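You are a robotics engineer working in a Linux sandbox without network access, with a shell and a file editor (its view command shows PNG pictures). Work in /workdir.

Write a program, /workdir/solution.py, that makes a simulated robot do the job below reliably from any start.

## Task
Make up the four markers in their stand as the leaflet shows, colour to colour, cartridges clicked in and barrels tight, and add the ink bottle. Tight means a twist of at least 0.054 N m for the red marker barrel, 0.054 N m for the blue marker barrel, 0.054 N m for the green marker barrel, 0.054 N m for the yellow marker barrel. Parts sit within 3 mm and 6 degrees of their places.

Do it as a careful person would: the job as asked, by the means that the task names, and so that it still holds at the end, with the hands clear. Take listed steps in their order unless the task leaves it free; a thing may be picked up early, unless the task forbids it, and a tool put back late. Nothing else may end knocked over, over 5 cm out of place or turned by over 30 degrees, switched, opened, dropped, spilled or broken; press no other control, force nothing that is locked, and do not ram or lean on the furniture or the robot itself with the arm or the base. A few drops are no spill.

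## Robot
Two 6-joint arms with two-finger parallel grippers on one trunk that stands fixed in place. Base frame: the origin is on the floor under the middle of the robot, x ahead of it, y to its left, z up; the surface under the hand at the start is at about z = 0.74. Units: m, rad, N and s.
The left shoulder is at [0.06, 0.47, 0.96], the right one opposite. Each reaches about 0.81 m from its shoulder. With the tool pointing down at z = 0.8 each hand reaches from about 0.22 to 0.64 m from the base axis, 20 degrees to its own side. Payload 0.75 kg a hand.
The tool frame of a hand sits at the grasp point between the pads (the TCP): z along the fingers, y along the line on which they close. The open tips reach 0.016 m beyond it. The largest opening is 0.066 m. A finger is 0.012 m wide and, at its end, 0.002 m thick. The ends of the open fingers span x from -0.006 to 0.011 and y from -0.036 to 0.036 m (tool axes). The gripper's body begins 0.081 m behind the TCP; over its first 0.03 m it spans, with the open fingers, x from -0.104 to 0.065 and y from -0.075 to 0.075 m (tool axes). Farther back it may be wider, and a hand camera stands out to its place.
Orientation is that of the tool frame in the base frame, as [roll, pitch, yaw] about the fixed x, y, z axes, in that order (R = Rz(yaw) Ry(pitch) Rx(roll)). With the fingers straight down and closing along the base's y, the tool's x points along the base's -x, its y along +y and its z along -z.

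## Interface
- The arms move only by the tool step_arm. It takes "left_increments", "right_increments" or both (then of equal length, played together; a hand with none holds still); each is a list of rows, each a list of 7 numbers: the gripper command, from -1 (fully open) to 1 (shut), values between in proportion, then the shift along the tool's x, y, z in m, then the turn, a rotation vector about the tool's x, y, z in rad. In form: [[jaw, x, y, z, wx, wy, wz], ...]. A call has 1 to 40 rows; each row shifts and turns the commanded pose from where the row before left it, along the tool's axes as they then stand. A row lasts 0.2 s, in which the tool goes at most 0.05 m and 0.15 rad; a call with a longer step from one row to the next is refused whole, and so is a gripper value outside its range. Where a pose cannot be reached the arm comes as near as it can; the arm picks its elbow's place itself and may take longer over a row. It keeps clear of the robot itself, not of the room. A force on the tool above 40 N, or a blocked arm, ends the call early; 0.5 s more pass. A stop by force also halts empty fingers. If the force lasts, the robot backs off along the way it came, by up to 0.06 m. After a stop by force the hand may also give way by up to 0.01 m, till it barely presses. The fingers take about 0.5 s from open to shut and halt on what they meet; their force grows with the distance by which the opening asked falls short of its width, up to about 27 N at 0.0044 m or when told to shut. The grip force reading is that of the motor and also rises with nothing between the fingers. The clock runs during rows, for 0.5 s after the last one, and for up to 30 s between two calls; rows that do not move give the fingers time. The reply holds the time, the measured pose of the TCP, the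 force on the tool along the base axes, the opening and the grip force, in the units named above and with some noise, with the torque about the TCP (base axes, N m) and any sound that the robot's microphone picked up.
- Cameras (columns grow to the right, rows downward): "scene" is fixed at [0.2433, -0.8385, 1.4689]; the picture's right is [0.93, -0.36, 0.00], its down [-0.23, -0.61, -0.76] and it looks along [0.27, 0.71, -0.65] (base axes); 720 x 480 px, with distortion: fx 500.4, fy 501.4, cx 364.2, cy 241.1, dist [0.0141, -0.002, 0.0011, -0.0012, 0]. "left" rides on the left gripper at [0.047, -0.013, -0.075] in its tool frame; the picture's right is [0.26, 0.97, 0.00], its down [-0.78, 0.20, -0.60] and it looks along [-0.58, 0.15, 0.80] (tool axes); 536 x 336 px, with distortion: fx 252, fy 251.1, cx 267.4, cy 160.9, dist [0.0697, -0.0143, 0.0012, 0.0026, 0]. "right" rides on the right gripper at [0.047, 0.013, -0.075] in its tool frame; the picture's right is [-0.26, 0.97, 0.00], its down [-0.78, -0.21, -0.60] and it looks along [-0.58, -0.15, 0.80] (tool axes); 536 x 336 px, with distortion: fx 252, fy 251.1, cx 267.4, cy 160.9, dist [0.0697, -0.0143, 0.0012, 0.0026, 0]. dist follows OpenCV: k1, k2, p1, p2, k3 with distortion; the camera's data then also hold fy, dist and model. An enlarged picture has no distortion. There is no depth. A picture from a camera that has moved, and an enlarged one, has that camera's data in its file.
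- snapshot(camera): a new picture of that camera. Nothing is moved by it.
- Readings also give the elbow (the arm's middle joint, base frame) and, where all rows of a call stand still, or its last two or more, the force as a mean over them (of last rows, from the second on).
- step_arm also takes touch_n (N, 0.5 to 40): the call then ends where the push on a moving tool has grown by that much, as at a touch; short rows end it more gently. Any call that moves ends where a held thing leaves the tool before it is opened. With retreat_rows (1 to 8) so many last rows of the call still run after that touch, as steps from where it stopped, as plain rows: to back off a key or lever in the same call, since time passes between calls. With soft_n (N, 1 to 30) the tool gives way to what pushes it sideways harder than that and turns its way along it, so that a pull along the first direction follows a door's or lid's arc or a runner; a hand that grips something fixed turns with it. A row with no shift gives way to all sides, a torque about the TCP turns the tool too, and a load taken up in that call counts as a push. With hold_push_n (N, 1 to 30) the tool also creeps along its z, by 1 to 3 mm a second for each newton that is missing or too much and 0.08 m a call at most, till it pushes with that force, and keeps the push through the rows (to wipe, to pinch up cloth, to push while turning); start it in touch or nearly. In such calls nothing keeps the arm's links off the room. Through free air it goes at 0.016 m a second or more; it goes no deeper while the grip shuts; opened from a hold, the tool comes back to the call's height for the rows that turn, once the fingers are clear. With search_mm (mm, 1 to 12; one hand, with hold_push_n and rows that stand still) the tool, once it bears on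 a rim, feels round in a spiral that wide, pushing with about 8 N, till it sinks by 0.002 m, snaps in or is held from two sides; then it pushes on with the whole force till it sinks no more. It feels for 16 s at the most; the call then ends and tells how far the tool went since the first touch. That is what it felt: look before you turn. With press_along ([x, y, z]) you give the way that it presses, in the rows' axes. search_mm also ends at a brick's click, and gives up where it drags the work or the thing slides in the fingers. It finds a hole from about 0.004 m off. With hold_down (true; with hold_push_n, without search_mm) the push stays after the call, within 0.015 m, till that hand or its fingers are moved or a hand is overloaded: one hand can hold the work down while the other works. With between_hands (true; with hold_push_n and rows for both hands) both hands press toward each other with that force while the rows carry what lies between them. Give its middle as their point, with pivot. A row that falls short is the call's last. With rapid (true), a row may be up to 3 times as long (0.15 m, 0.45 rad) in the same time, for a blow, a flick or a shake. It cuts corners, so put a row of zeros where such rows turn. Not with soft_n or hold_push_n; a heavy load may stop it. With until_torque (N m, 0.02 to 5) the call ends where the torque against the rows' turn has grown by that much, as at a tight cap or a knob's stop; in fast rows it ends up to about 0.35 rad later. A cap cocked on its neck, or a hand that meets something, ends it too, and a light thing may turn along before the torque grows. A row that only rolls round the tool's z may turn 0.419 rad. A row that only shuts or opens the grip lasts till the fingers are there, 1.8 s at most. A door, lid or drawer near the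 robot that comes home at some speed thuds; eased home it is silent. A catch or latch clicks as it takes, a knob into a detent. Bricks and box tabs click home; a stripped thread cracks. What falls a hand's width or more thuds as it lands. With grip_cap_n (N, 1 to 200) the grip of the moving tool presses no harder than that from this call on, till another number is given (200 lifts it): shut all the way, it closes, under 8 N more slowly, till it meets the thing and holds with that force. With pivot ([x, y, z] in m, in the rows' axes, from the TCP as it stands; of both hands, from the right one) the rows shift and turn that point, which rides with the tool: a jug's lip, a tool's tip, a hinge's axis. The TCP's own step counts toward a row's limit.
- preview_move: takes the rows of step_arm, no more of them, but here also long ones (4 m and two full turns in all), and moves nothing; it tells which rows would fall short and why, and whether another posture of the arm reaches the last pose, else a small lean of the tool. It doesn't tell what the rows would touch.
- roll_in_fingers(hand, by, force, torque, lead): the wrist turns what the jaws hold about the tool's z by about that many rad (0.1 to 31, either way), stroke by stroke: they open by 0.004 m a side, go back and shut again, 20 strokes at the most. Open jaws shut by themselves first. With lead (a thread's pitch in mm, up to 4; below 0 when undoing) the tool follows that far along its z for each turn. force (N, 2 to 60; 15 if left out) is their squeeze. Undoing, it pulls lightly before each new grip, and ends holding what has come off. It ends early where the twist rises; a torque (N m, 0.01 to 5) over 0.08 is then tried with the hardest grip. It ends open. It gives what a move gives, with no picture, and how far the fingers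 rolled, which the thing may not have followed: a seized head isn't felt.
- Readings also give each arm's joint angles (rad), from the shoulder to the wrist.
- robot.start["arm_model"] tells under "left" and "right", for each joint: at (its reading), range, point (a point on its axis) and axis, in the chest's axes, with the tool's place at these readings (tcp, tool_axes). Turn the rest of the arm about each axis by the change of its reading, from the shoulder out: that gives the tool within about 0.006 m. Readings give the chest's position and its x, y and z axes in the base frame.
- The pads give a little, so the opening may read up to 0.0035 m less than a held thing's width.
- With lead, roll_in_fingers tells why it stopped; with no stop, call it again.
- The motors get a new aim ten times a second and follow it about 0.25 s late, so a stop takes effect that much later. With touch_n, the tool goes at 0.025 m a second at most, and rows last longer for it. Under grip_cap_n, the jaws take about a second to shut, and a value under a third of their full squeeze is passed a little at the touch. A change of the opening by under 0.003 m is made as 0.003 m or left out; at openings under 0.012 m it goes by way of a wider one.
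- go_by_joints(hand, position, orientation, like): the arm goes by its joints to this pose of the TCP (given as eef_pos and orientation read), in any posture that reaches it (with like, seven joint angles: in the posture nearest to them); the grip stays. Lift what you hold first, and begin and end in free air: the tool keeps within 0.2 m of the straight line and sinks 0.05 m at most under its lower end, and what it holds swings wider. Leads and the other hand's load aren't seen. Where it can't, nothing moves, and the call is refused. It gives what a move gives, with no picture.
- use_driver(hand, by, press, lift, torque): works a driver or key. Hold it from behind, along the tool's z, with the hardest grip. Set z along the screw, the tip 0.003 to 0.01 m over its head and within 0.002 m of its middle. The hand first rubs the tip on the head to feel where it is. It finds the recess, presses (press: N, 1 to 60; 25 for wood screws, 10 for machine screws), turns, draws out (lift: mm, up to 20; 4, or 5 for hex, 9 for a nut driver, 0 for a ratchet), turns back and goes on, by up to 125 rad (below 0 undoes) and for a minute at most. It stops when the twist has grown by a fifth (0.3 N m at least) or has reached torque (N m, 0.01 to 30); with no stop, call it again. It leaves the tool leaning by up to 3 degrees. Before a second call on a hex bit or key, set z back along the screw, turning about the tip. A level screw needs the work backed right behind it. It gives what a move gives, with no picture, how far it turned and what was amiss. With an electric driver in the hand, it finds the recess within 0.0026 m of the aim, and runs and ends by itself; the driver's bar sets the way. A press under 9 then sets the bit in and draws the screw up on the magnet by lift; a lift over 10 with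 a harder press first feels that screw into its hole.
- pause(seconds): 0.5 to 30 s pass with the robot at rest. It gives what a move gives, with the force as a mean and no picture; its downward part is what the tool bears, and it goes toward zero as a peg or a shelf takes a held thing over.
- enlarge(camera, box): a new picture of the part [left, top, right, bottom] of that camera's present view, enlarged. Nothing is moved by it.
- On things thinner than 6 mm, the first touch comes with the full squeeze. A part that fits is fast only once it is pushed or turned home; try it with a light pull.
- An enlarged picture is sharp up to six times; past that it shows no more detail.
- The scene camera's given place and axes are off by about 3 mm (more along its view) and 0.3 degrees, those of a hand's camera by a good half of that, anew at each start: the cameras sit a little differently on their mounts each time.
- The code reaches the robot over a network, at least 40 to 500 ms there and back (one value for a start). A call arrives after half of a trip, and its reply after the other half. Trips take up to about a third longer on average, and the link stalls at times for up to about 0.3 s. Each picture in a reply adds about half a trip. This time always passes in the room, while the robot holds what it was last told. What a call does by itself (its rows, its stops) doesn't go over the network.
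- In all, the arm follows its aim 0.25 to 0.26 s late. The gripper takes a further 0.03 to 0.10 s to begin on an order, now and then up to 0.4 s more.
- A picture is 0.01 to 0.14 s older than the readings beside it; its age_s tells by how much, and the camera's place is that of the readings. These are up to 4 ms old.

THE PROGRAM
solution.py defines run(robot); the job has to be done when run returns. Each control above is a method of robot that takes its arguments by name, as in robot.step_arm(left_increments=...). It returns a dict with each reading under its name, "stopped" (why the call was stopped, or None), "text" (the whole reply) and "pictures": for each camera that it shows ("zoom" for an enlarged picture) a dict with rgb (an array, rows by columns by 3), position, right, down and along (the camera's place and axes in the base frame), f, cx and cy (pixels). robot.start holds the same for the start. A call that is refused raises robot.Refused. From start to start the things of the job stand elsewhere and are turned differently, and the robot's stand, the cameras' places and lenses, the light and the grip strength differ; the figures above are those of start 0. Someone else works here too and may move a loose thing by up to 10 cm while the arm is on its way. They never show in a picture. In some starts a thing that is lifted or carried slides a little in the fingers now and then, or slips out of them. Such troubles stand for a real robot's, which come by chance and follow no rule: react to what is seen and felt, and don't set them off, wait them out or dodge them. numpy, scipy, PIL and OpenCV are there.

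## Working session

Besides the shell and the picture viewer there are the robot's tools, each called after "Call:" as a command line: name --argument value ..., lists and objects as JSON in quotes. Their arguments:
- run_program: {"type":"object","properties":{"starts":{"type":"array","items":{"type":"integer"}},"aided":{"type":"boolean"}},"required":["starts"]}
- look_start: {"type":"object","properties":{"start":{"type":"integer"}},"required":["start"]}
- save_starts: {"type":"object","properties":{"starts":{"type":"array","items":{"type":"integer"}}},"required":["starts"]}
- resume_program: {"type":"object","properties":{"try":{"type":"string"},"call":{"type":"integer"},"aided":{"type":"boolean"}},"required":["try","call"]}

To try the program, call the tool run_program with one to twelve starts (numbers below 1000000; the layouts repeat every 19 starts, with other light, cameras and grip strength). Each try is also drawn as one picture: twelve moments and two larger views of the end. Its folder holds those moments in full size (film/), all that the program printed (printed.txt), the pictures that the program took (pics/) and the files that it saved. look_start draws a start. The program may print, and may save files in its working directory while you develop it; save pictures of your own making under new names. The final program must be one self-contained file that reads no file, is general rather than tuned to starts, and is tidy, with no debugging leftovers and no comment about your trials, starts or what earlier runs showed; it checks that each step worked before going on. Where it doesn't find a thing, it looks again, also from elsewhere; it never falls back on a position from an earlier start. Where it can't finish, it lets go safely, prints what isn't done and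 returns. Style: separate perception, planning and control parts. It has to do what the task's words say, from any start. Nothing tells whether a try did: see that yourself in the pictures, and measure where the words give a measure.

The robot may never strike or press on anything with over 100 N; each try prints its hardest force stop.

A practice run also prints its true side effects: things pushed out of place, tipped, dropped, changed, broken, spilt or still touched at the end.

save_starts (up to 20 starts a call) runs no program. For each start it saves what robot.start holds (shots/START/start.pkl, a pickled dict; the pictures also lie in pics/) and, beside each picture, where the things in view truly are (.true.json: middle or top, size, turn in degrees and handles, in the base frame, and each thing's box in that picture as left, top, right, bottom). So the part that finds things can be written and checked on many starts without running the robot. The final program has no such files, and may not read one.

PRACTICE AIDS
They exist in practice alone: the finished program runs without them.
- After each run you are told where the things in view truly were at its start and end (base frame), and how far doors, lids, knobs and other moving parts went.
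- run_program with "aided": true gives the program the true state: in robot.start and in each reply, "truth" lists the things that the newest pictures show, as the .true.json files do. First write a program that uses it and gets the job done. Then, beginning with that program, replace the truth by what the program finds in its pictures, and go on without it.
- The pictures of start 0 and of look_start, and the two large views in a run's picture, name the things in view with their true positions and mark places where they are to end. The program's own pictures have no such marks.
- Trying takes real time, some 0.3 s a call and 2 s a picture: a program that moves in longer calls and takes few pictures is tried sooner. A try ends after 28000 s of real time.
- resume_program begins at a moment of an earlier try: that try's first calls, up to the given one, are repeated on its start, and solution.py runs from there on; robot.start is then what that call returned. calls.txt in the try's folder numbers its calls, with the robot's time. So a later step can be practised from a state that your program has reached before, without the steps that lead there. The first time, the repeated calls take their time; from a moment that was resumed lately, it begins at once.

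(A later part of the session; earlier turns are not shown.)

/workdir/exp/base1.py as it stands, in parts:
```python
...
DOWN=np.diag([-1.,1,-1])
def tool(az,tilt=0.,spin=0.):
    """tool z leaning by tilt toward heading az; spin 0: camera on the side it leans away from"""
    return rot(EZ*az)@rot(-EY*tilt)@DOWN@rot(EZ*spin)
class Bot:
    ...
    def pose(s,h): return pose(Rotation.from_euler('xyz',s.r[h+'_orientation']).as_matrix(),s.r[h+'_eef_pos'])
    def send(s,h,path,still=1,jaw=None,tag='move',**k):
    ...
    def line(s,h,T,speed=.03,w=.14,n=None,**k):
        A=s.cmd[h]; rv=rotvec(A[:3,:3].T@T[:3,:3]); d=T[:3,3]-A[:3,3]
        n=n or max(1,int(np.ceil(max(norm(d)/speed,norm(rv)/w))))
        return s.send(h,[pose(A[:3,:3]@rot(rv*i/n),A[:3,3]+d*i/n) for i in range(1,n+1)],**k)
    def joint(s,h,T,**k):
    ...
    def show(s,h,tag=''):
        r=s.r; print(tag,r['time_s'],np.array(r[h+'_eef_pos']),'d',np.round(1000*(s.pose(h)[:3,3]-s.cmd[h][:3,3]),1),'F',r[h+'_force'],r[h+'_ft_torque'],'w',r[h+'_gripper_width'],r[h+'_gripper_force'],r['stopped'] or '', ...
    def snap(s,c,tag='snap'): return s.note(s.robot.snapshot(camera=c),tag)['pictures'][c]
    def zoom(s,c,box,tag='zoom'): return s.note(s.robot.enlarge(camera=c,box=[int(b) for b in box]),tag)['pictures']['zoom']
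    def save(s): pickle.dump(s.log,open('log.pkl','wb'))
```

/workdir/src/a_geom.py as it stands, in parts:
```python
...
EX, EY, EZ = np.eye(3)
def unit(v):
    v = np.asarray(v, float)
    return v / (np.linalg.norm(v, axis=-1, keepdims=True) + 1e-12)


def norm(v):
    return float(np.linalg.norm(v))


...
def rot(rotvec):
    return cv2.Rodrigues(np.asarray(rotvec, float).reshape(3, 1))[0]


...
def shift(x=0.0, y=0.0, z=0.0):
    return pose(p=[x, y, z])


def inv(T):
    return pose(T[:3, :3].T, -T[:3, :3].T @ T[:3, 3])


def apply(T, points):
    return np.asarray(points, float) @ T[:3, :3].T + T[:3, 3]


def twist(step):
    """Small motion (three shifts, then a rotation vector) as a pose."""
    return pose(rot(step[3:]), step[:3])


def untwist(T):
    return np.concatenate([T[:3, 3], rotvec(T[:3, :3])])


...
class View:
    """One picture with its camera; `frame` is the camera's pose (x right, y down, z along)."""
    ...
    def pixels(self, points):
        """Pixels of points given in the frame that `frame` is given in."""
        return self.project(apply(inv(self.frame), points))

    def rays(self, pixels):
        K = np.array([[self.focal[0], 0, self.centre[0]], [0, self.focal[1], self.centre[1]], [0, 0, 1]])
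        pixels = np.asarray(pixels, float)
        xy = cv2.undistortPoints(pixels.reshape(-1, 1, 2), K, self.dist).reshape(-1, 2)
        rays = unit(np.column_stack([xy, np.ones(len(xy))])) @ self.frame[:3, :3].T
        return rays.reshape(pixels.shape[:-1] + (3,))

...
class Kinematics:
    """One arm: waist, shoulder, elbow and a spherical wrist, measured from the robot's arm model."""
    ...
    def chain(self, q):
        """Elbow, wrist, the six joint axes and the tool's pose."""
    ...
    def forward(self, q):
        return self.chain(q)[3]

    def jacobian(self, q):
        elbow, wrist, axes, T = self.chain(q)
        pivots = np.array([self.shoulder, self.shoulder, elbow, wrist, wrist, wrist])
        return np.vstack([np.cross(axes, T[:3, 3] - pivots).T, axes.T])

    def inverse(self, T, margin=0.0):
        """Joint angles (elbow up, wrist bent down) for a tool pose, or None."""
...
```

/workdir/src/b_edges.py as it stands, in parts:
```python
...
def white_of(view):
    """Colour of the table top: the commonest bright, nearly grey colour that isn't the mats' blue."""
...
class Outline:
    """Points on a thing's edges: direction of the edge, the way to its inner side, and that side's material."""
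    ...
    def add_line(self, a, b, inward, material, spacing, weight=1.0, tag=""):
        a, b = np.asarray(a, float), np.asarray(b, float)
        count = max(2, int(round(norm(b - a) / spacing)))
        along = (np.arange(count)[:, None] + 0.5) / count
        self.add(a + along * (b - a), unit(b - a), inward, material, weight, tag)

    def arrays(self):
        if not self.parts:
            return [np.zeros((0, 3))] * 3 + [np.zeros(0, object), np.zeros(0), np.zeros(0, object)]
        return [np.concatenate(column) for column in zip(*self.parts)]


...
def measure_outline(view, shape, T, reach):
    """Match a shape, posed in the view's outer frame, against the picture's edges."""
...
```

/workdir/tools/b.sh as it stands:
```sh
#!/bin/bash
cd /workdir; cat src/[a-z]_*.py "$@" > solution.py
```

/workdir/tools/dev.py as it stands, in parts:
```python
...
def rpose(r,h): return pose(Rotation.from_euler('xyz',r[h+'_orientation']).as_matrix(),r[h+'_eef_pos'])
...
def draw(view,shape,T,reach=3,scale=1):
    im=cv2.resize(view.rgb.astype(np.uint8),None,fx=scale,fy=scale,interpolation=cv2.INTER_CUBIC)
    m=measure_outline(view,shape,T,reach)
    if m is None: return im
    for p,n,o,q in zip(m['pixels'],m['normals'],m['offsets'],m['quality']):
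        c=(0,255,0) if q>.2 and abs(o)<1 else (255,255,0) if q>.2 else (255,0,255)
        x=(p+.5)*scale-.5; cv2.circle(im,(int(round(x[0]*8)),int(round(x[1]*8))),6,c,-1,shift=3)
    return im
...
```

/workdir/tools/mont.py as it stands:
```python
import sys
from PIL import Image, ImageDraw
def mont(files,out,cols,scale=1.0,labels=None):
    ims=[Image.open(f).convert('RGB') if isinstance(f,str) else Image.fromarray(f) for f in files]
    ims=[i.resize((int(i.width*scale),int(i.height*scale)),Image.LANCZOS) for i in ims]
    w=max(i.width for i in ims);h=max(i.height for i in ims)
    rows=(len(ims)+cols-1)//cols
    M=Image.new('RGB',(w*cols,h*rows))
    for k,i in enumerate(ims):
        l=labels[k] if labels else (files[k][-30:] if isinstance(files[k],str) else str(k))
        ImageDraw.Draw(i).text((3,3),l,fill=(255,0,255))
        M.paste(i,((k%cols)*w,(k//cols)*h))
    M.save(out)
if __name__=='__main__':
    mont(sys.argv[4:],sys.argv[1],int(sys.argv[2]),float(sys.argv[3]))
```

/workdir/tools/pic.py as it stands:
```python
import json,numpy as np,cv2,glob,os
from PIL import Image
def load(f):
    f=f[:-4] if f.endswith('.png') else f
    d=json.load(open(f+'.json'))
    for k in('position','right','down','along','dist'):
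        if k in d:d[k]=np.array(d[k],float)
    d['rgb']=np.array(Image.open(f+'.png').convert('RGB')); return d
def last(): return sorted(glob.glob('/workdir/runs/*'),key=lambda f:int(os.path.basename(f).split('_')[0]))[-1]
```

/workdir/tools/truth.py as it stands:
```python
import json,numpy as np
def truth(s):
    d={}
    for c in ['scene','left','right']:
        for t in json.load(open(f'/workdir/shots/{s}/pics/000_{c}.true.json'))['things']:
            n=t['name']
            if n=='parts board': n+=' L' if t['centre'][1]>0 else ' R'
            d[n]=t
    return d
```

```bash
cd /workdir; cat > tools/an3.py <<'E'
exec(open('/workdir/tools/dev.py').read())
from scipy.optimize import least_squares
for run,h in [('005_start7','right'),('005_start14','left')]:
    S,data,am=pickle.load(open(f'/workdir/v/{run}.pkl','rb'))
    K=Kinematics(am[h],np.array([0,0,.96]))
    big=[d for d in data if d['tag']=='snap']
    M0=big[0]['mount']
    for d in data:
        d['qq']=K.inverse(d['T'])
        e,w,ax,T=K.chain(d['qq']);piv=np.array([K.shoulder,K.shoulder,e,w,w,w])
        ms=[(0.8,K.shoulder+.6*(e-K.shoulder),1),(0.7,e+.5*(w-e),2),(0.9,w+T[:3,2]*.08-T[:3,0]*.015,5)]
        d['g']=np.array([sum(np.cross(p-piv[j],[0,0,-9.8*m])@ax[j] for m,p,l in ms if l>=j) for j in range(6)])
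    def model(x,d,use):
        q=d['qq'].copy()
        if 'dq' in use:q=q+x[:6]
        if 'g' in use:q=q+x[6:12]*d['g']*.1
        if 'bl' in use:q=q+x[30:36]*np.tanh(d['g']/.03)
        T=K.forward(q)
        if 'wrot' in use:T=pose(rot(x[12:15])@T[:3,:3],T[:3,3])
        if 'trot' in use:T=T@twist(np.r_[0,0,0,x[15:18]])
        return T@twist(np.r_[x[18:21],0,0,0])@M0
    def res(x,use,D):
        Sx=S@twist(x[24:30])
        out=[]
        for d in D:
            e=untwist(inv(d['cam']@inv(M0))@inv(Sx)@model(x,d,use)@inv(M0));out.append(e*[1000,1000,1000,150,150,150])
        return np.array(out)
    for use in [('wrot',),('dq',),('dq','wrot'),('dq','g'),('dq','g','bl'),('dq','g','bl','wrot','trot')]:
        pr=np.r_[[.1]*6,[.1]*6,[.1]*6,[.002]*3,[1]*3,[.0005]*2,.0001,.0001,.0001,.005,[.02]*6]
        s=least_squares(lambda x:np.r_[res(x,use,big).ravel(),x/pr*.5],np.zeros(36),loss='soft_l1')
        r=res(s.x,use,big);x=s.x
        print(h,use,'rms',np.sqrt((r**2).mean(0))*[1,1,1,.382,.382,.382],'\n    dq',np.degrees(x[:6]).round(2),'g',x[6:12].round(3),'bl',np.degrees(x[30:]).round(2),'wrot',np.degrees(x[12:18]).round(2),'mount',(x[18:21]*1000).round(1))
    sm=[d for d in data if d['tag']=='snapsmall']
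    print('small: cmd, read, true (mm, world)')
    for d in sm[:36]: print(((d['cmd'][:3,3]-sm[0]['cmd'][:3,3])*1000).round(1),((d['T'][:3,3]-sm[0]['T'][:3,3])*1000).round(1),((d['true'][:3,3]-sm[0]['true'][:3,3])*1000).round(1),((K.inverse(d['cmd'])-d['qq'])*1000).round(0)) if h=='right' else None
E
time python3 tools/an3.py
```

```text
right ('wrot',) rms [1.8854 1.9707 2.1979 0.7461 0.6666 0.5968] 
    dq [0. 0. 0. 0. 0. 0.] g [0. 0. 0. 0. 0. 0.] bl [0. 0. 0. 0. 0. 0.] wrot [ 3.09 -0.51 -2.54 -0.    0.    0.  ] mount [ 1.6  1.6 -6.7]
right ('dq',) rms [0.4752 0.9336 1.0423 0.4508 0.3104 0.1703] 
    dq [-0.77  0.01 -0.22  2.35 -2.14 -0.13] g [ 0.  0. -0.  0. -0.  0.] bl [0. 0. 0. 0. 0. 0.] wrot [ 0.  0. -0. -0.  0. -0.] mount [ 1.2  0.7 -3.7]
right ('dq', 'wrot') rms [0.4918 0.9656 0.9785 0.4498 0.3085 0.1659] 
    dq [-0.65  0.08 -0.2   2.12 -2.01 -0.15] g [-0. -0. -0.  0.  0.  0.] bl [0. 0. 0. 0. 0. 0.] wrot [ 0.39 -0.04 -0.12 -0.   -0.   -0.  ] mount [ 1.2  0.7 -4.4]
right ('dq', 'g') rms [0.4738 0.9231 1.0156 0.4364 0.3008 0.1655] 
    dq [-0.82  0.63 -0.37  2.35 -2.06 -0.12] g [ 0.    -0.01  -0.006 -0.023  0.032  0.035] bl [0. 0. 0. 0. 0. 0.] wrot [ 0. -0. -0.  0.  0. -0.] mount [ 1.1  0.7 -3.8]
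right ('dq', 'g', 'bl') rms [0.4662 0.9151 1.0147 0.4391 0.3017 0.1623] 
    dq [-0.82  0.61 -0.38  2.35 -2.06 -0.12] g [ 0.    -0.01  -0.005 -0.029  0.059 -0.01 ] bl [ 0.    0.02 -0.02  0.01 -0.03  0.05] wrot [ 0. -0. -0. -0.  0. -0.] mount [ 1.1  0.7 -3.8]
right ('dq', 'g', 'bl', 'wrot', 'trot') rms [0.4709 0.9257 0.9542 0.4161 0.3143 0.1581] 
    dq [-0.69  0.51 -0.21  2.09 -2.02 -0.07] g [-0.    -0.008 -0.009 -0.007  0.009 -0.006] bl [ 0.    0.02 -0.01 -0.01 -0.01  0.05] wrot [ 0.39  0.07 -0.15  0.13  0.06 -0.07] mount [ 1.2  0.7 -4.3]
small: cmd, read, true (mm, world)
[0. 0. 0.] [0. 0. 0.] [0. 0. 0.] [ -2. -21.  -1.   7.  -1.   2.]
[1. 0. 0.] [ 0.6 -0.2  0.5] [ 0.8 -0.2  0.3] [ -2. -19.  -2.   7.  -2.   2.]
[2. 0. 0.] [ 1.6 -1.   0.8] [ 1.4 -1.1  0.6] [ -0. -16.  -7.   5.   2.   2.]
[3. 0. 0.] [ 2.6 -0.8  2.1] [ 2.6 -0.9  2. ] [ -2. -13.  -7.   8.   3.   1.]
[4. 0. 0.] [ 3.2 -0.5  3.1] [ 3.3 -0.7  3.3] [ -2. -10.  -8.   7.   3.   1.]
[2. 0. 0.] [ 3.4 -0.5  3.4] [ 3.3 -0.8  3.6] [  1. -15.   1.   6.  -2.   4.]
[0. 0. 0.] [ 2.8 -1.1  3. ] [ 2.9 -1.3  3. ] [  4. -18.   4.   5.  -3.   5.]
[-2.  0.  0.] [ 0.1 -0.8  0.8] [ 0.3 -0.8  0.8] [  2. -23.   4.   6.  -3.   2.]
[-4.  0.  0.] [-1.6 -1.6  0.5] [-1.2 -1.4  0.5] [  4. -22.   2.   5.  -2.   5.]
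[-6.  0.  0.] [-3.5 -1.3  0.5] [-3.7 -1.2  0.2] [  5. -23.   3.   2.  -1.   6.]
[-4.  0.  0.] [-3.5 -1.2  0.7] [-3.6 -1.   0.3] [  2. -17.  -5.   4.   2.   3.]
[-1.  0.  0.] [-3.2 -1.3  1.3] [-3.  -1.2  1.3] [ -2.  -9. -16.   5.   7.   1.]
[-1.  1.  0.] [-2.1 -0.6  2.8] [-1.9 -0.7  2.8] [ -1.  -7. -13.   6.   6.   2.]
[-1.  2.  0.] [-1.8 -0.4  3.3] [-1.8 -0.6  3.6] [  2.  -6. -14.   3.   6.   5.]
[-1.  3.  0.] [-0.9  0.2  4.3] [-1.1  0.   4.3] [  4.  -4. -13.   3.   6.   8.]
[-1.  4.  0.] [-0.3  1.2  6.3] [-0.6  1.4  6.3] [  5.  -2. -10.   3.   3.   6.]
[-1.  5.  0.] [1.  2.1 7.9] [0.8 0.6 9.6] [ 7. -1. -7.  1.  2.  9.]
[-1.  3.  0.] [1.1 2.3 8.1] [0.9 0.8 9.8] [ 3. -5. -0.  3. -0.  3.]
[-1.  1.  0.] [1.4 1.8 8.1] [1.2 0.3 9.8] [-0. -7.  4.  6.  0. -1.]
[-1. -1.  0.] [1.2 0.2 7.1] [ 0.9 -0.   6.9] [ -0. -11.   5.   3.  -2.   1.]
[-1. -3.  0.] [ 0.2 -2.   4.9] [-0.2 -1.7  4.8] [ -1. -14.   4.   3.  -4.   1.]
[-1. -5.  0.] [-0.1 -4.9  3.4] [ 0.1 -5.2  3.5] [  0. -16.   2.   3.  -4.   2.]
[-1. -3.  0.] [-0.1 -4.9  3.6] [ 0.2 -5.3  3.7] [  4. -12.  -3.   2.  -3.   7.]
[-1.  0.  0.] [-0.5 -3.2  3.9] [-0.4 -3.5  3.8] [ 6. -8. -8. -1. -1.  7.]
[-1.  0.  1.] [-0.3 -2.2  5. ] [-0.3 -2.4  4.6] [ 4. -9. -8.  2.  2.  3.]
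[-1.  0.  2.] [-0.3 -2.1  5.4] [-0.2 -1.9  4.8] [ 5. -9. -9. -1.  4.  7.]
[-1.  0.  3.] [-0.8 -2.5  5.5] [-0.9 -2.1  5. ] [  5. -10. -10.  -0.   3.   5.]
[-1.  0.  4.] [-1.1 -2.6  5.8] [-1.4 -2.6  5.5] [  5. -11. -11.  -1.   3.   7.]
[-1.  0.  5.] [-1.  -2.4  6. ] [-1.  -2.5  5.7] [  5. -13. -11.  -3.   4.   9.]
[-1.  0.  3.] [-1.  -2.4  6.3] [-1.  -2.3  5.9] [  5. -10.  -7.  -2.  -2.   8.]
[-1.  0.  1.] [-0.5 -2.   6.6] [-0.6 -1.9  6.4] [ 4. -7. -4.  1. -4.  5.]
[-1.  0. -1.] [ 0.6 -1.3  7.3] [ 0.7 -1.4  7.6] [ 3. -4. -0.  4. -4.  1.]
[-1.  0. -3.] [ 1.7 -0.9  7.2] [ 1.8 -0.9  7.1] [ 4. -2.  2.  3. -3.  3.]
[-1.  0. -5.] [ 1.7 -0.9  6.8] [ 1.5 -1.   6.9] [ 4.  1.  3.  5. -5.  1.]
[-1.  0. -3.] [ 1.3 -0.9  6.5] [ 1.1 -0.9  6.4] [ 4. -2. -1.  3. -0.  3.]
[-1.  0.  0.] [ 0.6 -1.6  6.3] [ 0.6 -1.6  6.2] [ 5. -5. -6. -1.  4.  8.]
left ('wrot',) rms [1.9911 1.8305 3.4358 0.8682 0.8848 0.7892] 
    dq [0. 0. 0. 0. 0. 0.] g [0. 0. 0. 0. 0. 0.] bl [0. 0. 0. 0. 0. 0.] wrot [  2.39  -4.15 -11.76  -0.     0.     0.  ] mount [1.4 1.2 0.1]
left ('dq',) rms [0.6461 0.5678 0.9059 0.2665 0.3514 0.1753] 
    dq [ 1.58  0.33 -0.41 -3.94 -0.86 -6.1 ] g [ 0.  0.  0.  0.  0. -0.] bl [0. 0. 0. 0. 0. 0.] wrot [ 0.  0. -0.  0. -0. -0.] mount [ 1.2 -0.3  0. ]
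left ('dq', 'wrot') rms [0.6132 0.5475 0.8966 0.2571 0.3541 0.1587] 
    dq [ 1.58  0.43 -0.42 -3.93 -0.65 -6.02] g [ 0.  0.  0.  0.  0. -0.] bl [0. 0. 0. 0. 0. 0.] wrot [-0.28 -0.22 -0.28 -0.   -0.    0.  ] mount [ 1.2 -0.3 -0.9]
left ('dq', 'g') rms [0.6638 0.5233 0.8488 0.2598 0.3487 0.1688] 
    dq [ 1.57  0.97 -1.18 -3.94 -0.86 -6.07] g [-0.    -0.012  0.032 -0.004  0.02  -0.084] bl [0. 0. 0. 0. 0. 0.] wrot [ 0.  0. -0. -0. -0. -0.] mount [ 1.1 -0.3 -0.1]
left ('dq', 'g', 'bl') rms [0.6628 0.5223 0.8482 0.2605 0.3494 0.1665] 
    dq [ 1.57  0.93 -1.17 -3.94 -0.87 -6.07] g [ 0.    -0.012  0.035 -0.004  0.025 -0.018] bl [ 0.    0.04 -0.05  0.   -0.01 -0.07] wrot [-0.  0. -0.  0. -0. -0.] mount [ 1.1 -0.3 -0.1]
left ('dq', 'g', 'bl', 'wrot', 'trot') rms [0.6194 0.5223 0.862  0.2483 0.3445 0.1558] 
    dq [ 1.6   0.88 -1.24 -3.99 -0.69 -3.03] g [-0.    -0.011  0.045  0.038  0.009 -0.018] bl [ 0.    0.04 -0.05  0.   -0.   -0.06] wrot [-0.28 -0.14 -0.11 -0.04 -0.07  3.03] mount [ 1.1 -0.3 -0.7]
small: cmd, read, true (mm, world)
real	0m48.053s
user	1m8.191s
sys	0m0.060s
```

```bash
cd /workdir; cat > tools/an4.py <<'E'
exec(open('/workdir/tools/dev.py').read())
import matplotlib
E
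python3 -c "import matplotlib" ; cat > tools/an4.py <<'E'
exec(open('/workdir/tools/dev.py').read())
from scipy.optimize import least_squares
for run,h in [('005_start7','right'),('005_start14','left')]:
    L=pickle.load(open(f'/workdir/runs/{run}/log.pkl','rb'))
    K=Kinematics(L[0][1]['arm_model'][h],np.array([0,0,.96]))
    D=[(tag,rpose(r,h),c[h],np.r_[r[h+'_force'],r[h+'_ft_torque']]) for tag,r,c in L if 'time_s' in r][2:]
    C0=L[0][2][h]
    q=np.array([K.inverse(T) for _,T,_,_ in D]);tau=np.array([K.jacobian(qq).T@d[3] for qq,d in zip(q,D)])
    def e(x): return np.array([K.inverse(C0@twist(x[:6])@inv(C0)@d[2]) for d in D])-q
    def res(x): return ((e(x)+tau/x[6:12]-x[12:18])*1000).ravel()
    s=least_squares(res,np.r_[np.zeros(6),43,265,227,10,37,10,np.zeros(6)],loss='soft_l1',x_scale=np.r_[[.001]*6,[10]*6,[.001]*6])
    x=s.x;print(h,'aim0',x[:6]*1000,'kp',x[6:12],'bias',x[12:]*1000,'rms',res(x).reshape(-1,6).std(0))
    E=e(x)*1000;dq=np.diff(q,axis=0)
    big=np.array([d[0]=='move' for d in D])[1:]
    for j in range(6):
        a=E[1:,j][big&(dq[:,j]>.05)];b=E[1:,j][big&(dq[:,j]<-.05)]
        print(j,'up',a.mean().round(1),a.std().round(1),'down',b.mean().round(1),b.std().round(1),'small range',E[1:,j][~big].min().round(1),E[1:,j][~big].max().round(1))
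E
python3 tools/an4.py
```

```text
right aim0 [-2.2784  0.2542  2.6485  3.6179  0.2517 -0.5345] kp [   526.8587   1041.6776    464.9811 108409.8788 435916.7036     50.9015] bias [ 0.335   4.5512 -6.5141  0.2888 -2.1915  0.9379] rms [ 2.5207 14.1164  4.8929  2.7703  5.4813  3.7889]
0 up 2.7 1.7 down -1.7 2.0 small range -4.4 4.8
1 up 18.6 3.7 down -17.9 4.1 small range -12.8 25.5
2 up 2.5 4.8 down -11.3 5.4 small range -22.1 6.4
3 up 0.1 3.0 down -3.0 2.7 small range -4.5 6.1
4 up 0.0 4.7 down -9.1 5.1 small range -11.6 9.0
5 up 3.7 2.7 down -3.7 4.4 small range -3.4 6.9
left aim0 [ -1.4607   0.0285  -3.8994 -13.6983  -9.1374   6.3906] kp [  1531.3639 392185.2632    625.9178   1358.8519 531864.0858     30.8563] bias [  1.1958 -20.3338   8.2182  -6.007   -4.0319  -2.2769] rms [ 2.2013 14.422   4.2752  2.5828  4.4238  3.4284]
0 up 4.2 1.2 down -0.9 1.2 small range -1.6 5.3
1 up 1.4 3.2 down -33.8 4.7 small range -42.4 4.9
2 up 12.4 5.4 down 1.2 6.1 small range -5.8 21.6
3 up -3.7 2.3 down -7.5 3.7 small range -9.9 -3.8
4 up 0.2 4.3 down -4.3 3.8 small range -12.2 0.9
5 up 0.8 3.8 down -5.0 3.4 small range -5.9 2.0Traceback (most recent call last):
  File "<string>", line 1, in <module>
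    import matplotlib
ModuleNotFoundError: No module named 'matplotlib'
```

```bash
cd /workdir; cat > exp/e3.py <<'E'
def run(robot):
    b=Bot(robot)
    t=b.truth['marker stand']; S=pose(rot(EZ*np.radians(t['yaw'])),t['centre'][:2]+[.78])
    b.joint('left',pose(DOWN,[.5,.55,.9]))
    b.joint('right',pose(tool(0),[.30,-.17,.86]))
    for h in('left','right'):
        for j in(-1,-.5,0,-.45+1,.75,1,-1):
            b.send(h,[],still=4,jaw=j);b.show(h,f'jaw {j}');b.snap(h,'f');b.zoom(h,[134,50,402,218],'f')
    h='right'
    # touch the table
    b.line(h,pose(tool(0),[.30,-.17,.79]),still=2);b.show(h)
    b.line(h,pose(tool(0),[.30,-.17,.72]),speed=.004,still=0,touch_n=5);b.show(h,'touch');print(b.r['text'][-600:])
    b.send(h,[],still=3);b.show(h,'after')
    b.cmd[h]=b.pose(h)
    for k in range(3): b.line(h,shift(z=.004)@b.cmd[h],still=2);b.show(h,'up')
    b.line(h,shift(z=.05)@b.cmd[h],still=2);b.show(h,'up')
    b.save()
E
tools/b.sh exp/base1.py exp/e3.py
```

```text
(no output)
```

Call:
run_program --starts '[12]' --aided true

```text
start 12: the program ran to its end; ended at 48 s after 51 calls; force stops 0; side effects: none; picture: runs/006_start12/film.png
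truly, at the start (base frame, m): marker stand middle [0.587, -0.179, 0.76], turned 99.0 degrees; red nib unit middle [0.338, 0.095, 0.756], turned -58.0 degrees; blue nib unit middle [0.385, 0.093, 0.756], turned 179.0 degrees; green nib unit middle [0.417, 0.173, 0.756], turned 154.0 degrees; yellow nib unit middle [0.262, 0.179, 0.748], turned -18.0 degrees; ink bottle middle [0.524, -0.494, 0.779], turned 29.0 degrees; red ink cartridge middle [0.509, 0.123, 0.779], turned -92.0 degrees; red marker barrel middle [0.458, -0.525, 0.789], turned -82.0 degrees; blue ink cartridge middle [0.513, 0.238, 0.779], turned -92.0 degrees; blue marker barrel middle [0.446, -0.436, 0.789], turned -82.0 degrees; green ink cartridge middle [0.507, 0.065, 0.779], turned -92.0 degrees; green marker barrel middle [0.362, -0.447, 0.789], turned -82.0 degrees; yellow ink cartridge middle [0.511, 0.18, 0.779], turned -92.0 degrees; yellow marker barrel middle [0.374, -0.536, 0.789], turned -82.0 degrees; parts board middle [0.455, 0.155, 0.753], turned -92.0 degrees; parts board middle [0.471, -0.503, 0.752], turned -82.0 degrees
truly, at the end (base frame, m): marker stand middle [0.587, -0.179, 0.76], turned 99.0 degrees; red nib unit middle [0.338, 0.095, 0.756], turned -58.0 degrees; blue nib unit middle [0.385, 0.093, 0.756], turned 179.0 degrees; green nib unit middle [0.417, 0.173, 0.756], turned 154.0 degrees; yellow nib unit middle [0.262, 0.179, 0.748], turned -18.0 degrees; ink bottle middle [0.524, -0.494, 0.779], turned 29.0 degrees; red ink cartridge middle [0.509, 0.123, 0.779], turned -92.0 degrees; red marker barrel middle [0.458, -0.525, 0.789], turned -82.0 degrees; blue ink cartridge middle [0.513, 0.238, 0.779], turned -92.0 degrees; blue marker barrel middle [0.446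, -0.436, 0.789], turned -82.0 degrees; green ink cartridge middle [0.507, 0.065, 0.779], turned -92.0 degrees; yellow ink cartridge middle [0.511, 0.18, 0.779], turned -92.0 degrees; yellow marker barrel middle [0.374, -0.536, 0.789], turned -82.0 degrees; parts board middle [0.455, 0.155, 0.753], turned -92.0 degrees; parts board middle [0.471, -0.503, 0.752], turned -82.0 degrees
.8642] d [ 3.5 -0.2  4.2] F [-2.4, -1.7, 0.9] [0.25, -0.11, -0.05] w 0.0502 0.1  
jaw 0 27.3 [ 0.3034 -0.1702  0.8641] d [ 3.4 -0.2  4.1] F [-1.3, -2.4, 0.6] [0.21, -0.11, -0.03] w 0.033 0.0  
jaw 0.55 29.4 [ 0.3034 -0.1703  0.8641] d [ 3.4 -0.3  4.1] F [-1.7, -3.4, 1.1] [0.22, -0.13, -0.04] w 0.0149 0.0  
jaw 0.75 31.7 [ 0.3034 -0.1703  0.864 ] d [ 3.4 -0.3  4. ] F [-2.5, -2.2, 1.3] [0.22, -0.09, -0.05] w 0.0079 0.1  
jaw 1 33.6 [ 0.3034 -0.1704  0.8639] d [ 3.4 -0.4  3.9] F [-1.8, -1.6, -0.2] [0.21, -0.1, -0.02] w 0.0 26.0  
jaw -1 35.9 [ 0.3034 -0.1704  0.8638] d [ 3.4 -0.4  3.8] F [-2.1, -2.8, 0.9] [0.19, -0.08, 0.0] w 0.066 0.1  
 38.0 [ 0.3029 -0.1684  0.7963] d [2.9 1.6 6.3] F [0.7, -0.1, 3.5] [-0.23, 0.25, -0.05] w 0.066 0.0  
STOP stopped in row 13 (right hand): the force on the tool changed by as much as was asked; the commanded pose now lies on the row's line, as far along as the tool got
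touch 41.2 [ 0.3035 -0.1665  0.7557] d [ 3.5  3.5 35.7] F [-1.7, -1.7, 0.5] [0.13, -0.12, -0.11] w 0.066 0.0 stopped in row 13 (right hand): the force on the tool changed by as much as was asked; the commanded pose now lies on the row's line, as far along as the tool got [('stopped in row 13 (right hand)', "the force on the tool changed by as much as was asked; the commanded pose now lies on the row's line, as far along as the tool got")]
ght_orientation: [3.135, 0.014, 3.136]
right_force: [-1.7, -1.7, 0.5]
right_ft_torque: [0.13, -0.12, -0.11]
right_gripper_width: 0.066
right_gripper_force: 0.0
right_joint angles: [0.899, 0.52, 0.0, 1.955, -0.01, 0.653, 0.909]
right_elbow: [0.1851, -0.313, 1.1911]
right joints allow a turn about the tool's z of: [2.094, -3.84]
chest position: [-0.0001, -0.0, 0.96]
chest axes: [[1.0, 0.0, 0.0001], [0.0, 1.0, 0.0], [-0.0001, 0.0, 1.0]]
stopped in row 13 (right hand): the force on the tool changed by as much as was asked; the commanded pose now lies on the row's line, as far along as the tool got
after 42.5 [ 0.3036 -0.1664  0.7557] d [ 3.6  3.6 35.7] F [-1.1, -1.5, -0.8] [0.16, -0.08, -0.03] w 0.066 0.0  
up 43.7 [ 0.3021 -0.1679  0.7556] d [-1.5 -1.5 -4.1] F [-0.2, 0.4, -2.3] [0.26, -0.16, -0.07] w 0.066 0.1  
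up 45.0 [ 0.3011 -0.1692  0.7559] d [-2.5 -2.8 -7.8] F [1.3, 2.0, -6.2] [0.25, -0.16, -0.02] w 0.066 0.2  
up 46.2 [ 0.301  -0.1695  0.7583] d [-2.6 -3.1 -9.4] F [1.2, 1.5, -7.2] [0.24, -0.18, -0.07] w 0.066 0.0  
up 47.7 [ 0.2999 -0.1717  0.8081] d [-3.7 -5.3 -9.6] F [-1.0, -1.1, -7.2] [0.26, -0.14, -0.04] w 0.066 0.0
```

```bash
cd /workdir; cat runs/006*/printed.txt | head -16; python3 - <<'E'
exec(open('/workdir/tools/dev.py').read())
L=pickle.load(open(last()+'/log.pkl','rb'))
ims=[(np.clip((list(r['pictures'].values())[0]['rgb']/255.)**.5*255,0,255)).astype('u1') for t,r,c in L if t=='f']
mont([ims[i] for i in(0,4,6,8,14,18,20,22,1,5,7,9)],'v/a.png',4,.9)
E
```

```text
jaw -1 7.9 [0.5012 0.5462 0.8985] d [ 1.2 -3.8 -1.5] F [3.0, -0.1, 4.5] [0.03, 0.25, 0.01] w 0.066 0.0  
jaw -0.5 10.0 [0.5008 0.5463 0.8981] d [ 0.8 -3.7 -1.9] F [3.8, 0.8, 2.7] [0.03, 0.25, -0.02] w 0.0502 0.1  
jaw 0 12.2 [0.5006 0.5463 0.8973] d [ 0.6 -3.7 -2.7] F [1.7, 0.4, 3.2] [-0.02, 0.26, -0.02] w 0.033 0.0  
jaw 0.55 14.5 [0.5003 0.5463 0.8969] d [ 0.3 -3.7 -3.1] F [1.4, -0.5, 2.3] [0.09, 0.05, -0.01] w 0.0149 0.0  
jaw 0.75 16.6 [0.5004 0.5464 0.8969] d [ 0.4 -3.6 -3.1] F [-4.0, -1.9, 0.3] [0.08, -0.07, -0.02] w 0.0079 0.1  
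jaw 1 18.8 [0.5002 0.5464 0.8966] d [ 0.2 -3.6 -3.4] F [0.5, 0.4, 2.9] [0.04, 0.1, -0.03] w 0.0 26.1  
jaw -1 21.1 [0.5001 0.5465 0.8964] d [ 0.1 -3.5 -3.6] F [-4.1, -1.0, 0.5] [0.11, -0.26, 0.01] w 0.066 0.0  
jaw -1 23.0 [ 0.3034 -0.1703  0.8647] d [ 3.4 -0.3  4.7] F [-0.5, -1.5, 2.0] [-0.05, 0.05, -0.04] w 0.066 0.1  
jaw -0.5 25.1 [ 0.3035 -0.1702  0.8642] d [ 3.5 -0.2  4.2] F [-2.4, -1.7, 0.9] [0.25, -0.11, -0.05] w 0.0502 0.1  
jaw 0 27.3 [ 0.3034 -0.1702  0.8641] d [ 3.4 -0.2  4.1] F [-1.3, -2.4, 0.6] [0.21, -0.11, -0.03] w 0.033 0.0  
jaw 0.55 29.4 [ 0.3034 -0.1703  0.8641] d [ 3.4 -0.3  4.1] F [-1.7, -3.4, 1.1] [0.22, -0.13, -0.04] w 0.0149 0.0  
jaw 0.75 31.7 [ 0.3034 -0.1703  0.864 ] d [ 3.4 -0.3  4. ] F [-2.5, -2.2, 1.3] [0.22, -0.09, -0.05] w 0.0079 0.1  
jaw 1 33.6 [ 0.3034 -0.1704  0.8639] d [ 3.4 -0.4  3.9] F [-1.8, -1.6, -0.2] [0.21, -0.1, -0.02] w 0.0 26.0  
jaw -1 35.9 [ 0.3034 -0.1704  0.8638] d [ 3.4 -0.4  3.8] F [-2.1, -2.8, 0.9] [0.19, -0.08, 0.0] w 0.066 0.1  
 38.0 [ 0.3029 -0.1684  0.7963] d [2.9 1.6 6.3] F [0.7, -0.1, 3.5] [-0.23, 0.25, -0.05] w 0.066 0.0  
STOP stopped in row 13 (right hand): the force on the tool changed by as much as was asked; the commanded pose now lies on the row's line, as far along as the tool got
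```

View /workdir/v/a.png

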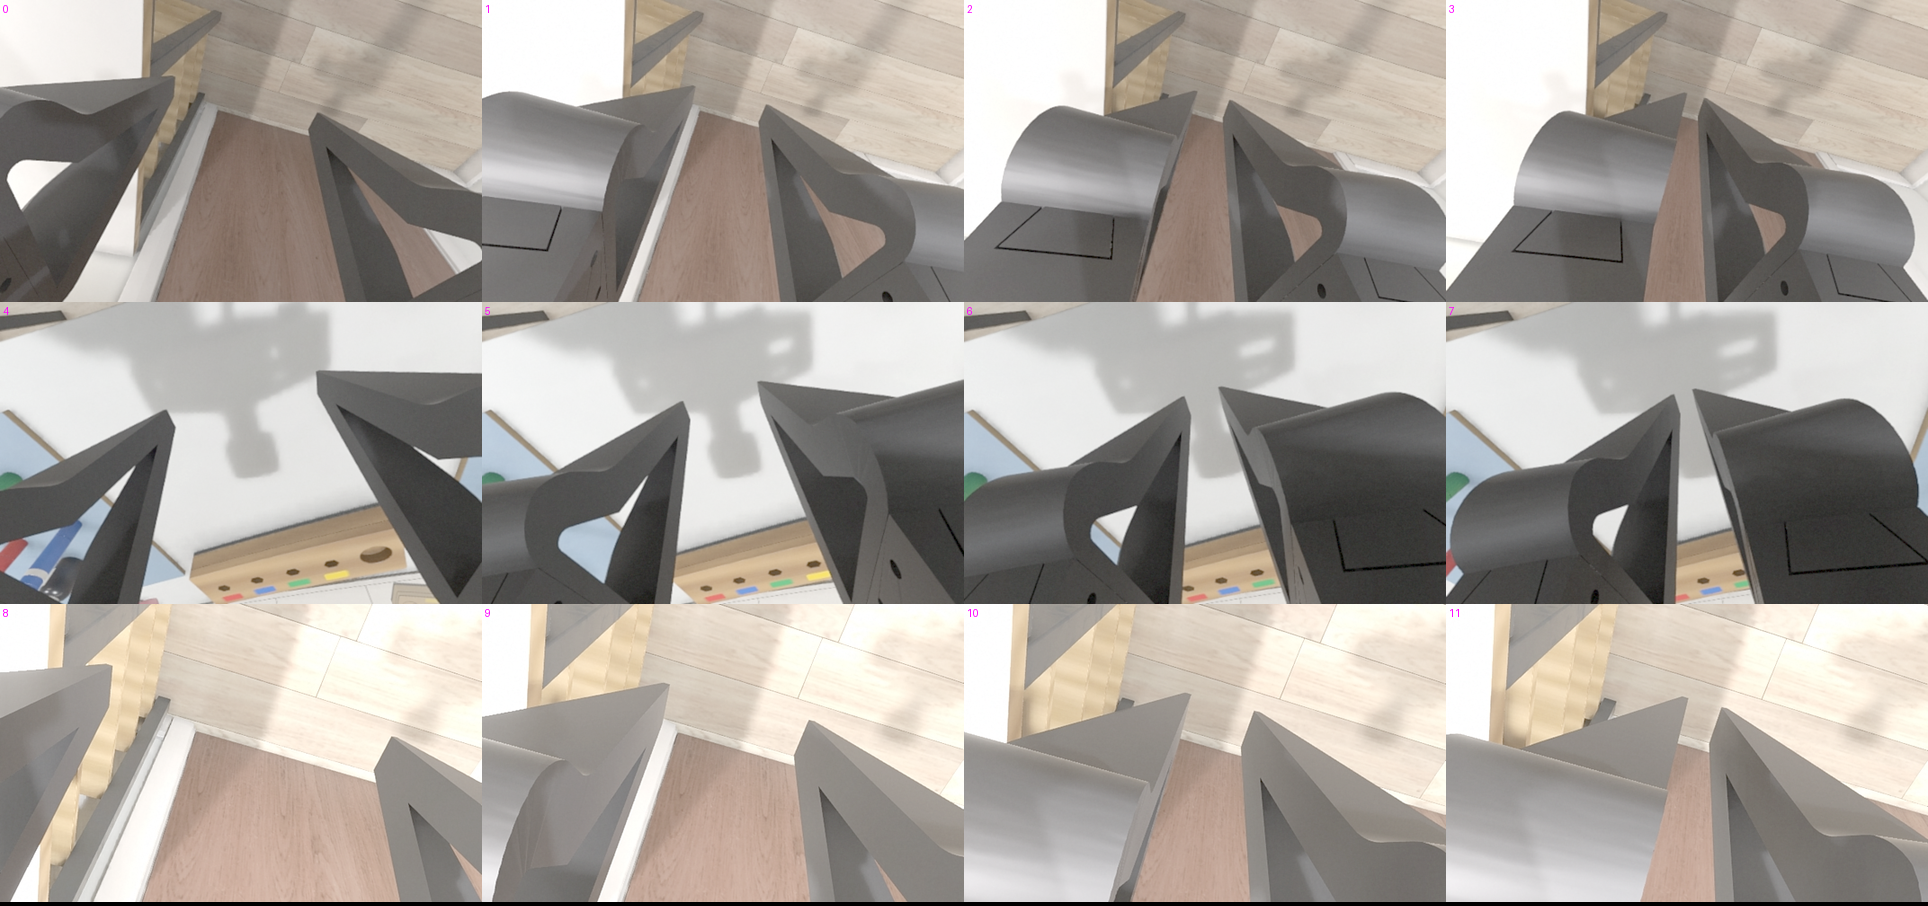

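```bash
cd /workdir; cat > tools/an5.py <<'E'
exec(open('/workdir/tools/dev.py').read())
from scipy.optimize import least_squares
L=pickle.load(open('/workdir/runs/006_start12/log.pkl','rb'))
V=[];k=0
for t,r,c in L:
    if 'time_s' in r: rr=r
    if t=='f':
        h='left' if k<14 else 'right';k+=1
        v=View(list(r['pictures'].values())[0]);v.frame=inv(rpose(rr,h))@v.frame;v.white=np.full(3,230.)
        if h=='right' and rr[h+'_gripper_width']>.01:V.append((v,rr[h+'_gripper_width'],('r',h)))
for s in range(19):
    st=pickle.load(open(f'/workdir/shots/{s}/start.pkl','rb'))
    for h in('left','right'):
        v=View(st['pictures'][h]);v.frame=inv(rpose(st,h))@v.frame;v.white=white_of(v);V.append((v,.066,(s,h)))
ids=sorted(set(i for _,_,i in V),key=str)
v=V[-2][0]
for px,y in [((186,88),-.033),((185,108),-.033),((110,250),-.033),((352,127),.033),((343,146),.033),((380,300),.033)]:
    r=v.rays(np.array([px],float))[0];o=v.frame[:3,3];print(o+r*(y-o[1])/r[1])
def shape(p,w):
    def f(eye):
        o=Outline()
        for s in(-1,1):
            A=np.array([p[0],s*(w/2+p[8]),p[1]]);B=np.array([p[2],s*(w/2+p[8]),p[3]])
            if eye[1]*s<w/2-.004:
                o.add_line(A+.15*(B-A),A+.85*(B-A),s*EY,'shade',.0008,tag='tip')
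                d=unit([p[4],0,-1]);o.add_line(B+d*.003,B+d*.04,s*EY,'shade',.002,tag='pad')
            A2=np.array([p[0],s*(w/2+p[5]),p[1]]);d=unit([p[6],s*p[7],-1]);o.add_line(A2+d*.002,A2+d*.022,-EX,'shade',.001,tag='back')
        return o
    return f
p=np.array([.006,.016,-.006,.016,-.1,.002,.25,.4,0])
M={i:np.zeros(6) for i in ids}
for reach in(14,10,6,4,2,2):
    ms=[measure_outline(v,shape(p,w),twist(M[i]),reach*v.focal[0]/252) for v,w,i in V]
    def pts(pp,v,w,i,m):
        P=shape(pp,w)(v.frame[:3,3]).arrays()[0];return P
    idx=[]
    for (v,w,i),m in zip(V,ms):
        P=shape(p,w)(inv(inv(v.frame)@twist(M[i]))[:3,3]).arrays()[0];idx.append([np.argmin(np.linalg.norm(P-q,axis=1)) for q in m['points']])
    def basepts(pp,w,eye,ref):
        out=[]
        for s in(-1,1):
            A=np.array([pp[0],s*(w/2+pp[8]),pp[1]]);B=np.array([pp[2],s*(w/2+pp[8]),pp[3]])
            if eye[1]*s<w/2-.004:
                n=len(ref.parts[len(out)][0]);t=(np.arange(n)[:,None]+.5)/n;out.append(A+(.15+.7*t)*(B-A))
                n=len(ref.parts[len(out)][0]);t=(np.arange(n)[:,None]+.5)/n;out.append(B+unit([pp[4],0,-1])*(.003+.037*t))
            n=len(ref.parts[len(out)][0]);t=(np.arange(n)[:,None]+.5)/n;out.append(np.array([pp[0],s*(w/2+pp[5]),pp[1]])+unit([pp[6],s*pp[7],-1])*(.002+.02*t))
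        return np.vstack(out)
    eyes=[inv(inv(v.frame)@twist(M[i]))[:3,3] for v,w,i in V];refs=[shape(p,w)(e) for (v,w,i),e in zip(V,eyes)]
    def res(x):
        out=[]
        for (v,w,i),m,ix,e,ref in zip(V,ms,idx,eyes,refs):
            k=9+6*ids.index(i);P=apply(twist(x[k:k+6]),basepts(x[:9],w,e,ref)[ix])
            out.append((np.sum((v.pixels(P)-m['pixels'])*m['normals'],1)-m['offsets'])*m['quality'])
        out.append((x[9:].reshape(-1,6)/([.0012]*3+[.003]*3)).ravel()*.5)
        return np.concatenate(out)
    from scipy.sparse import lil_matrix
    x0=np.r_[p,np.concatenate([M[i] for i in ids])];n=len(res(x0));Sp=lil_matrix((n,len(x0)));r0=0
    for (v,w,i),m in zip(V,ms):
        k=9+6*ids.index(i);nn=len(m['offsets']);Sp[r0:r0+nn,:9]=1;Sp[r0:r0+nn,k:k+6]=1;r0+=nn
    for j in range(len(x0)-9):Sp[r0+j,9+j]=1
    s=least_squares(res,x0,loss='cauchy',f_scale=max(reach/4,.5),jac_sparsity=Sp,x_scale='jac',max_nfev=15)
    p=s.x[:9]
    for j,i in enumerate(ids):M[i]=s.x[9+6*j:15+6*j]
    print(reach,p,np.median(np.abs(s.fun)))
A=np.array([M[i] for i in ids])*1000;print(A.mean(0),A.std(0),M[('r','right')]*1000)
mont([draw(v,shape(p,w),twist(M[i])) for v,w,i in [V[j] for j in (0,3,5,7,12,21)]],'/workdir/v/a.png',3,1)
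E
time python3 tools/an5.py
```

```text
[ 0.006  -0.033   0.0179]
[-0.0026 -0.033   0.0185]
[-0.0091 -0.033  -0.0412]
[0.008  0.033  0.0149]
[-0.0007  0.033   0.0139]
[-0.0114  0.033  -0.0427]
14 [ 0.0062  0.0169 -0.0051  0.0146 -0.1003  0.0029  0.2496  0.4082  0.0004] 0.6794487586934693
10 [ 0.0063  0.0169 -0.0043  0.0166 -0.1237  0.0029  0.245   0.3736  0.0005] 0.3569999427203332
6 [ 0.0062  0.0171 -0.004   0.0173 -0.1427  0.0027  0.2424  0.3641  0.0006] 0.1949762652193623
4 [ 0.0062  0.0171 -0.004   0.0174 -0.1465  0.0027  0.2419  0.3546  0.0007] 0.13471198062342454
2 [ 0.0063  0.0172 -0.0039  0.0174 -0.148   0.0025  0.2423  0.3484  0.0007] 0.09486423810027644
2 [ 0.0063  0.0172 -0.0039  0.0173 -0.1492  0.0025  0.2423  0.3435  0.0007] 0.08496745756412766
[ 0.7237 -0.0437  2.3155  1.437  15.1103  0.2491] [ 1.5387  1.3791  1.6903 30.4184  4.9646 12.9822] [ 2.1186  1.7778  2.9797 -2.919  20.1754 -3.5971]
real	0m11.245s
user	0m11.221s
sys	0m0.153s
```

View /workdir/v/a.png

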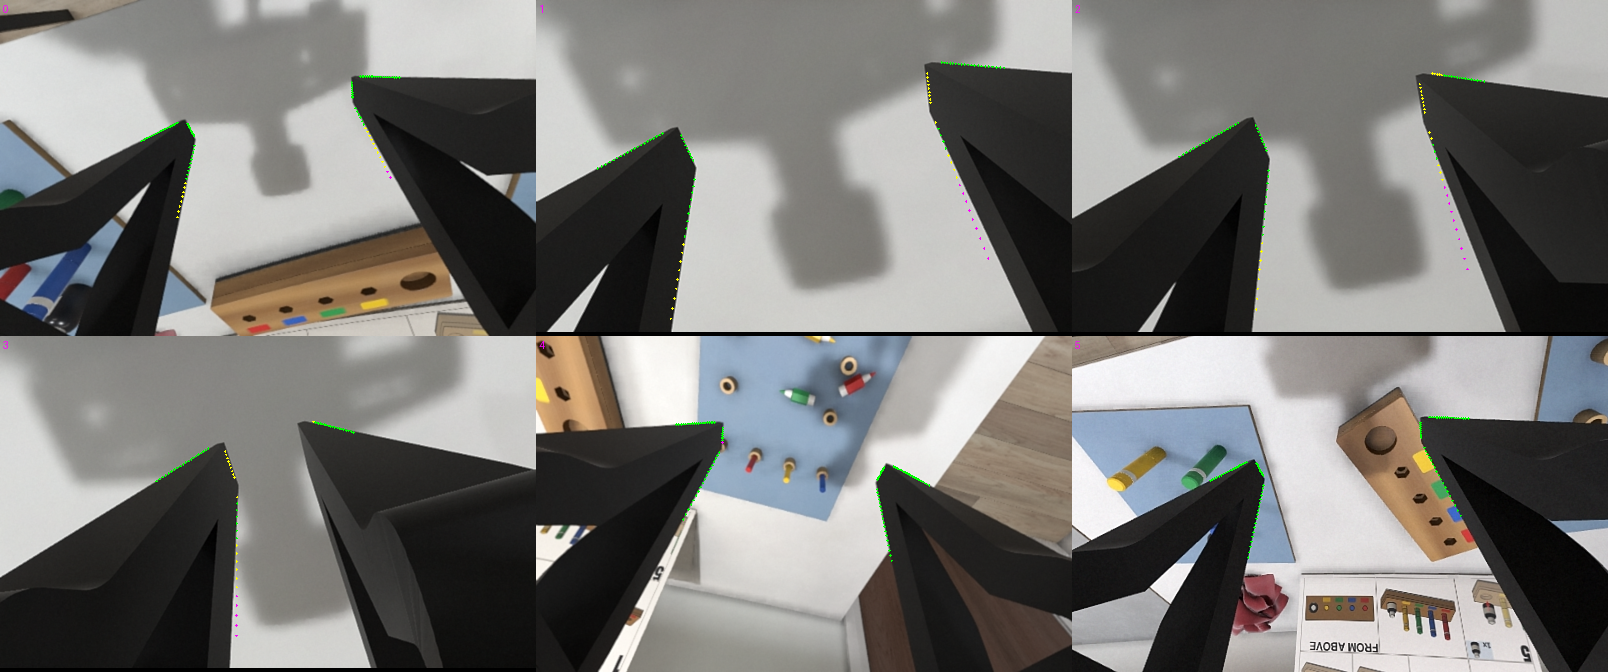

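```bash
cd /workdir; sed -i 's/p=np.array(\[.006,.016,-.006,.016,-.1,.002,.25,.4,0\])/p=np.array([.006,.016,-.004,.016,-.2,.002,.24,.35,0])/; s/\[.0012\]\*3+\[.003\]\*3)).ravel()\*.5)/[.0012]*3+[.002]*3)).ravel()*1)/; s/loss=.cauchy.,f_scale=max(reach\/4,.5)/loss="soft_l1",f_scale=1/; s/max_nfev=15/max_nfev=60,tr_options=dict(atol=1e-10,btol=1e-10)/; s/for reach in(14,10,6,4,2,2)/for reach in(14,10,6,6,4,4,2,2)/' tools/an5.py; time python3 tools/an5.py
```

```text
[ 0.006  -0.033   0.0179]
[-0.0026 -0.033   0.0185]
[-0.0091 -0.033  -0.0412]
[0.008  0.033  0.0149]
[-0.0007  0.033   0.0139]
[-0.0114  0.033  -0.0427]
14 [ 0.0063  0.0245 -0.005   0.0214 -0.1658  0.0002  0.2476  0.2653  0.0021] 0.21780220689455443
10 [ 0.0073  0.0215 -0.0039  0.022  -0.1656 -0.0004  0.2369  0.3227  0.0015] 0.22804194023499866
6 [ 0.0074  0.0213 -0.0038  0.0214 -0.1658 -0.0004  0.2337  0.3338  0.0013] 0.22778718019638633
6 [ 0.0073  0.0213 -0.0038  0.0215 -0.1659 -0.0004  0.2343  0.3308  0.0014] 0.2282191657227408
4 [ 0.0074  0.0213 -0.0038  0.0214 -0.166  -0.0004  0.2331  0.3347  0.0014] 0.2261187613373406
4 [ 0.0073  0.0213 -0.0038  0.0214 -0.166  -0.0004  0.2336  0.3328  0.0014] 0.22706924781298
2 [ 0.0074  0.0213 -0.0038  0.0214 -0.1672 -0.0005  0.2322  0.3411  0.0014] 0.2149817706738339
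2 [ 0.0074  0.0212 -0.0038  0.0214 -0.1675 -0.0005  0.2327  0.339   0.0014] 0.21209738528584376
[ 0.072  -0.0356 -0.0147  1.7691 -0.0004  0.204 ] [ 1.5127  1.405   1.6994 16.8307  0.2825  0.8955] [ 1.3071  2.2235  1.2192 20.5774 -0.9498  3.8863]
real	0m9.839s
user	0m9.751s
sys	0m0.167s
```

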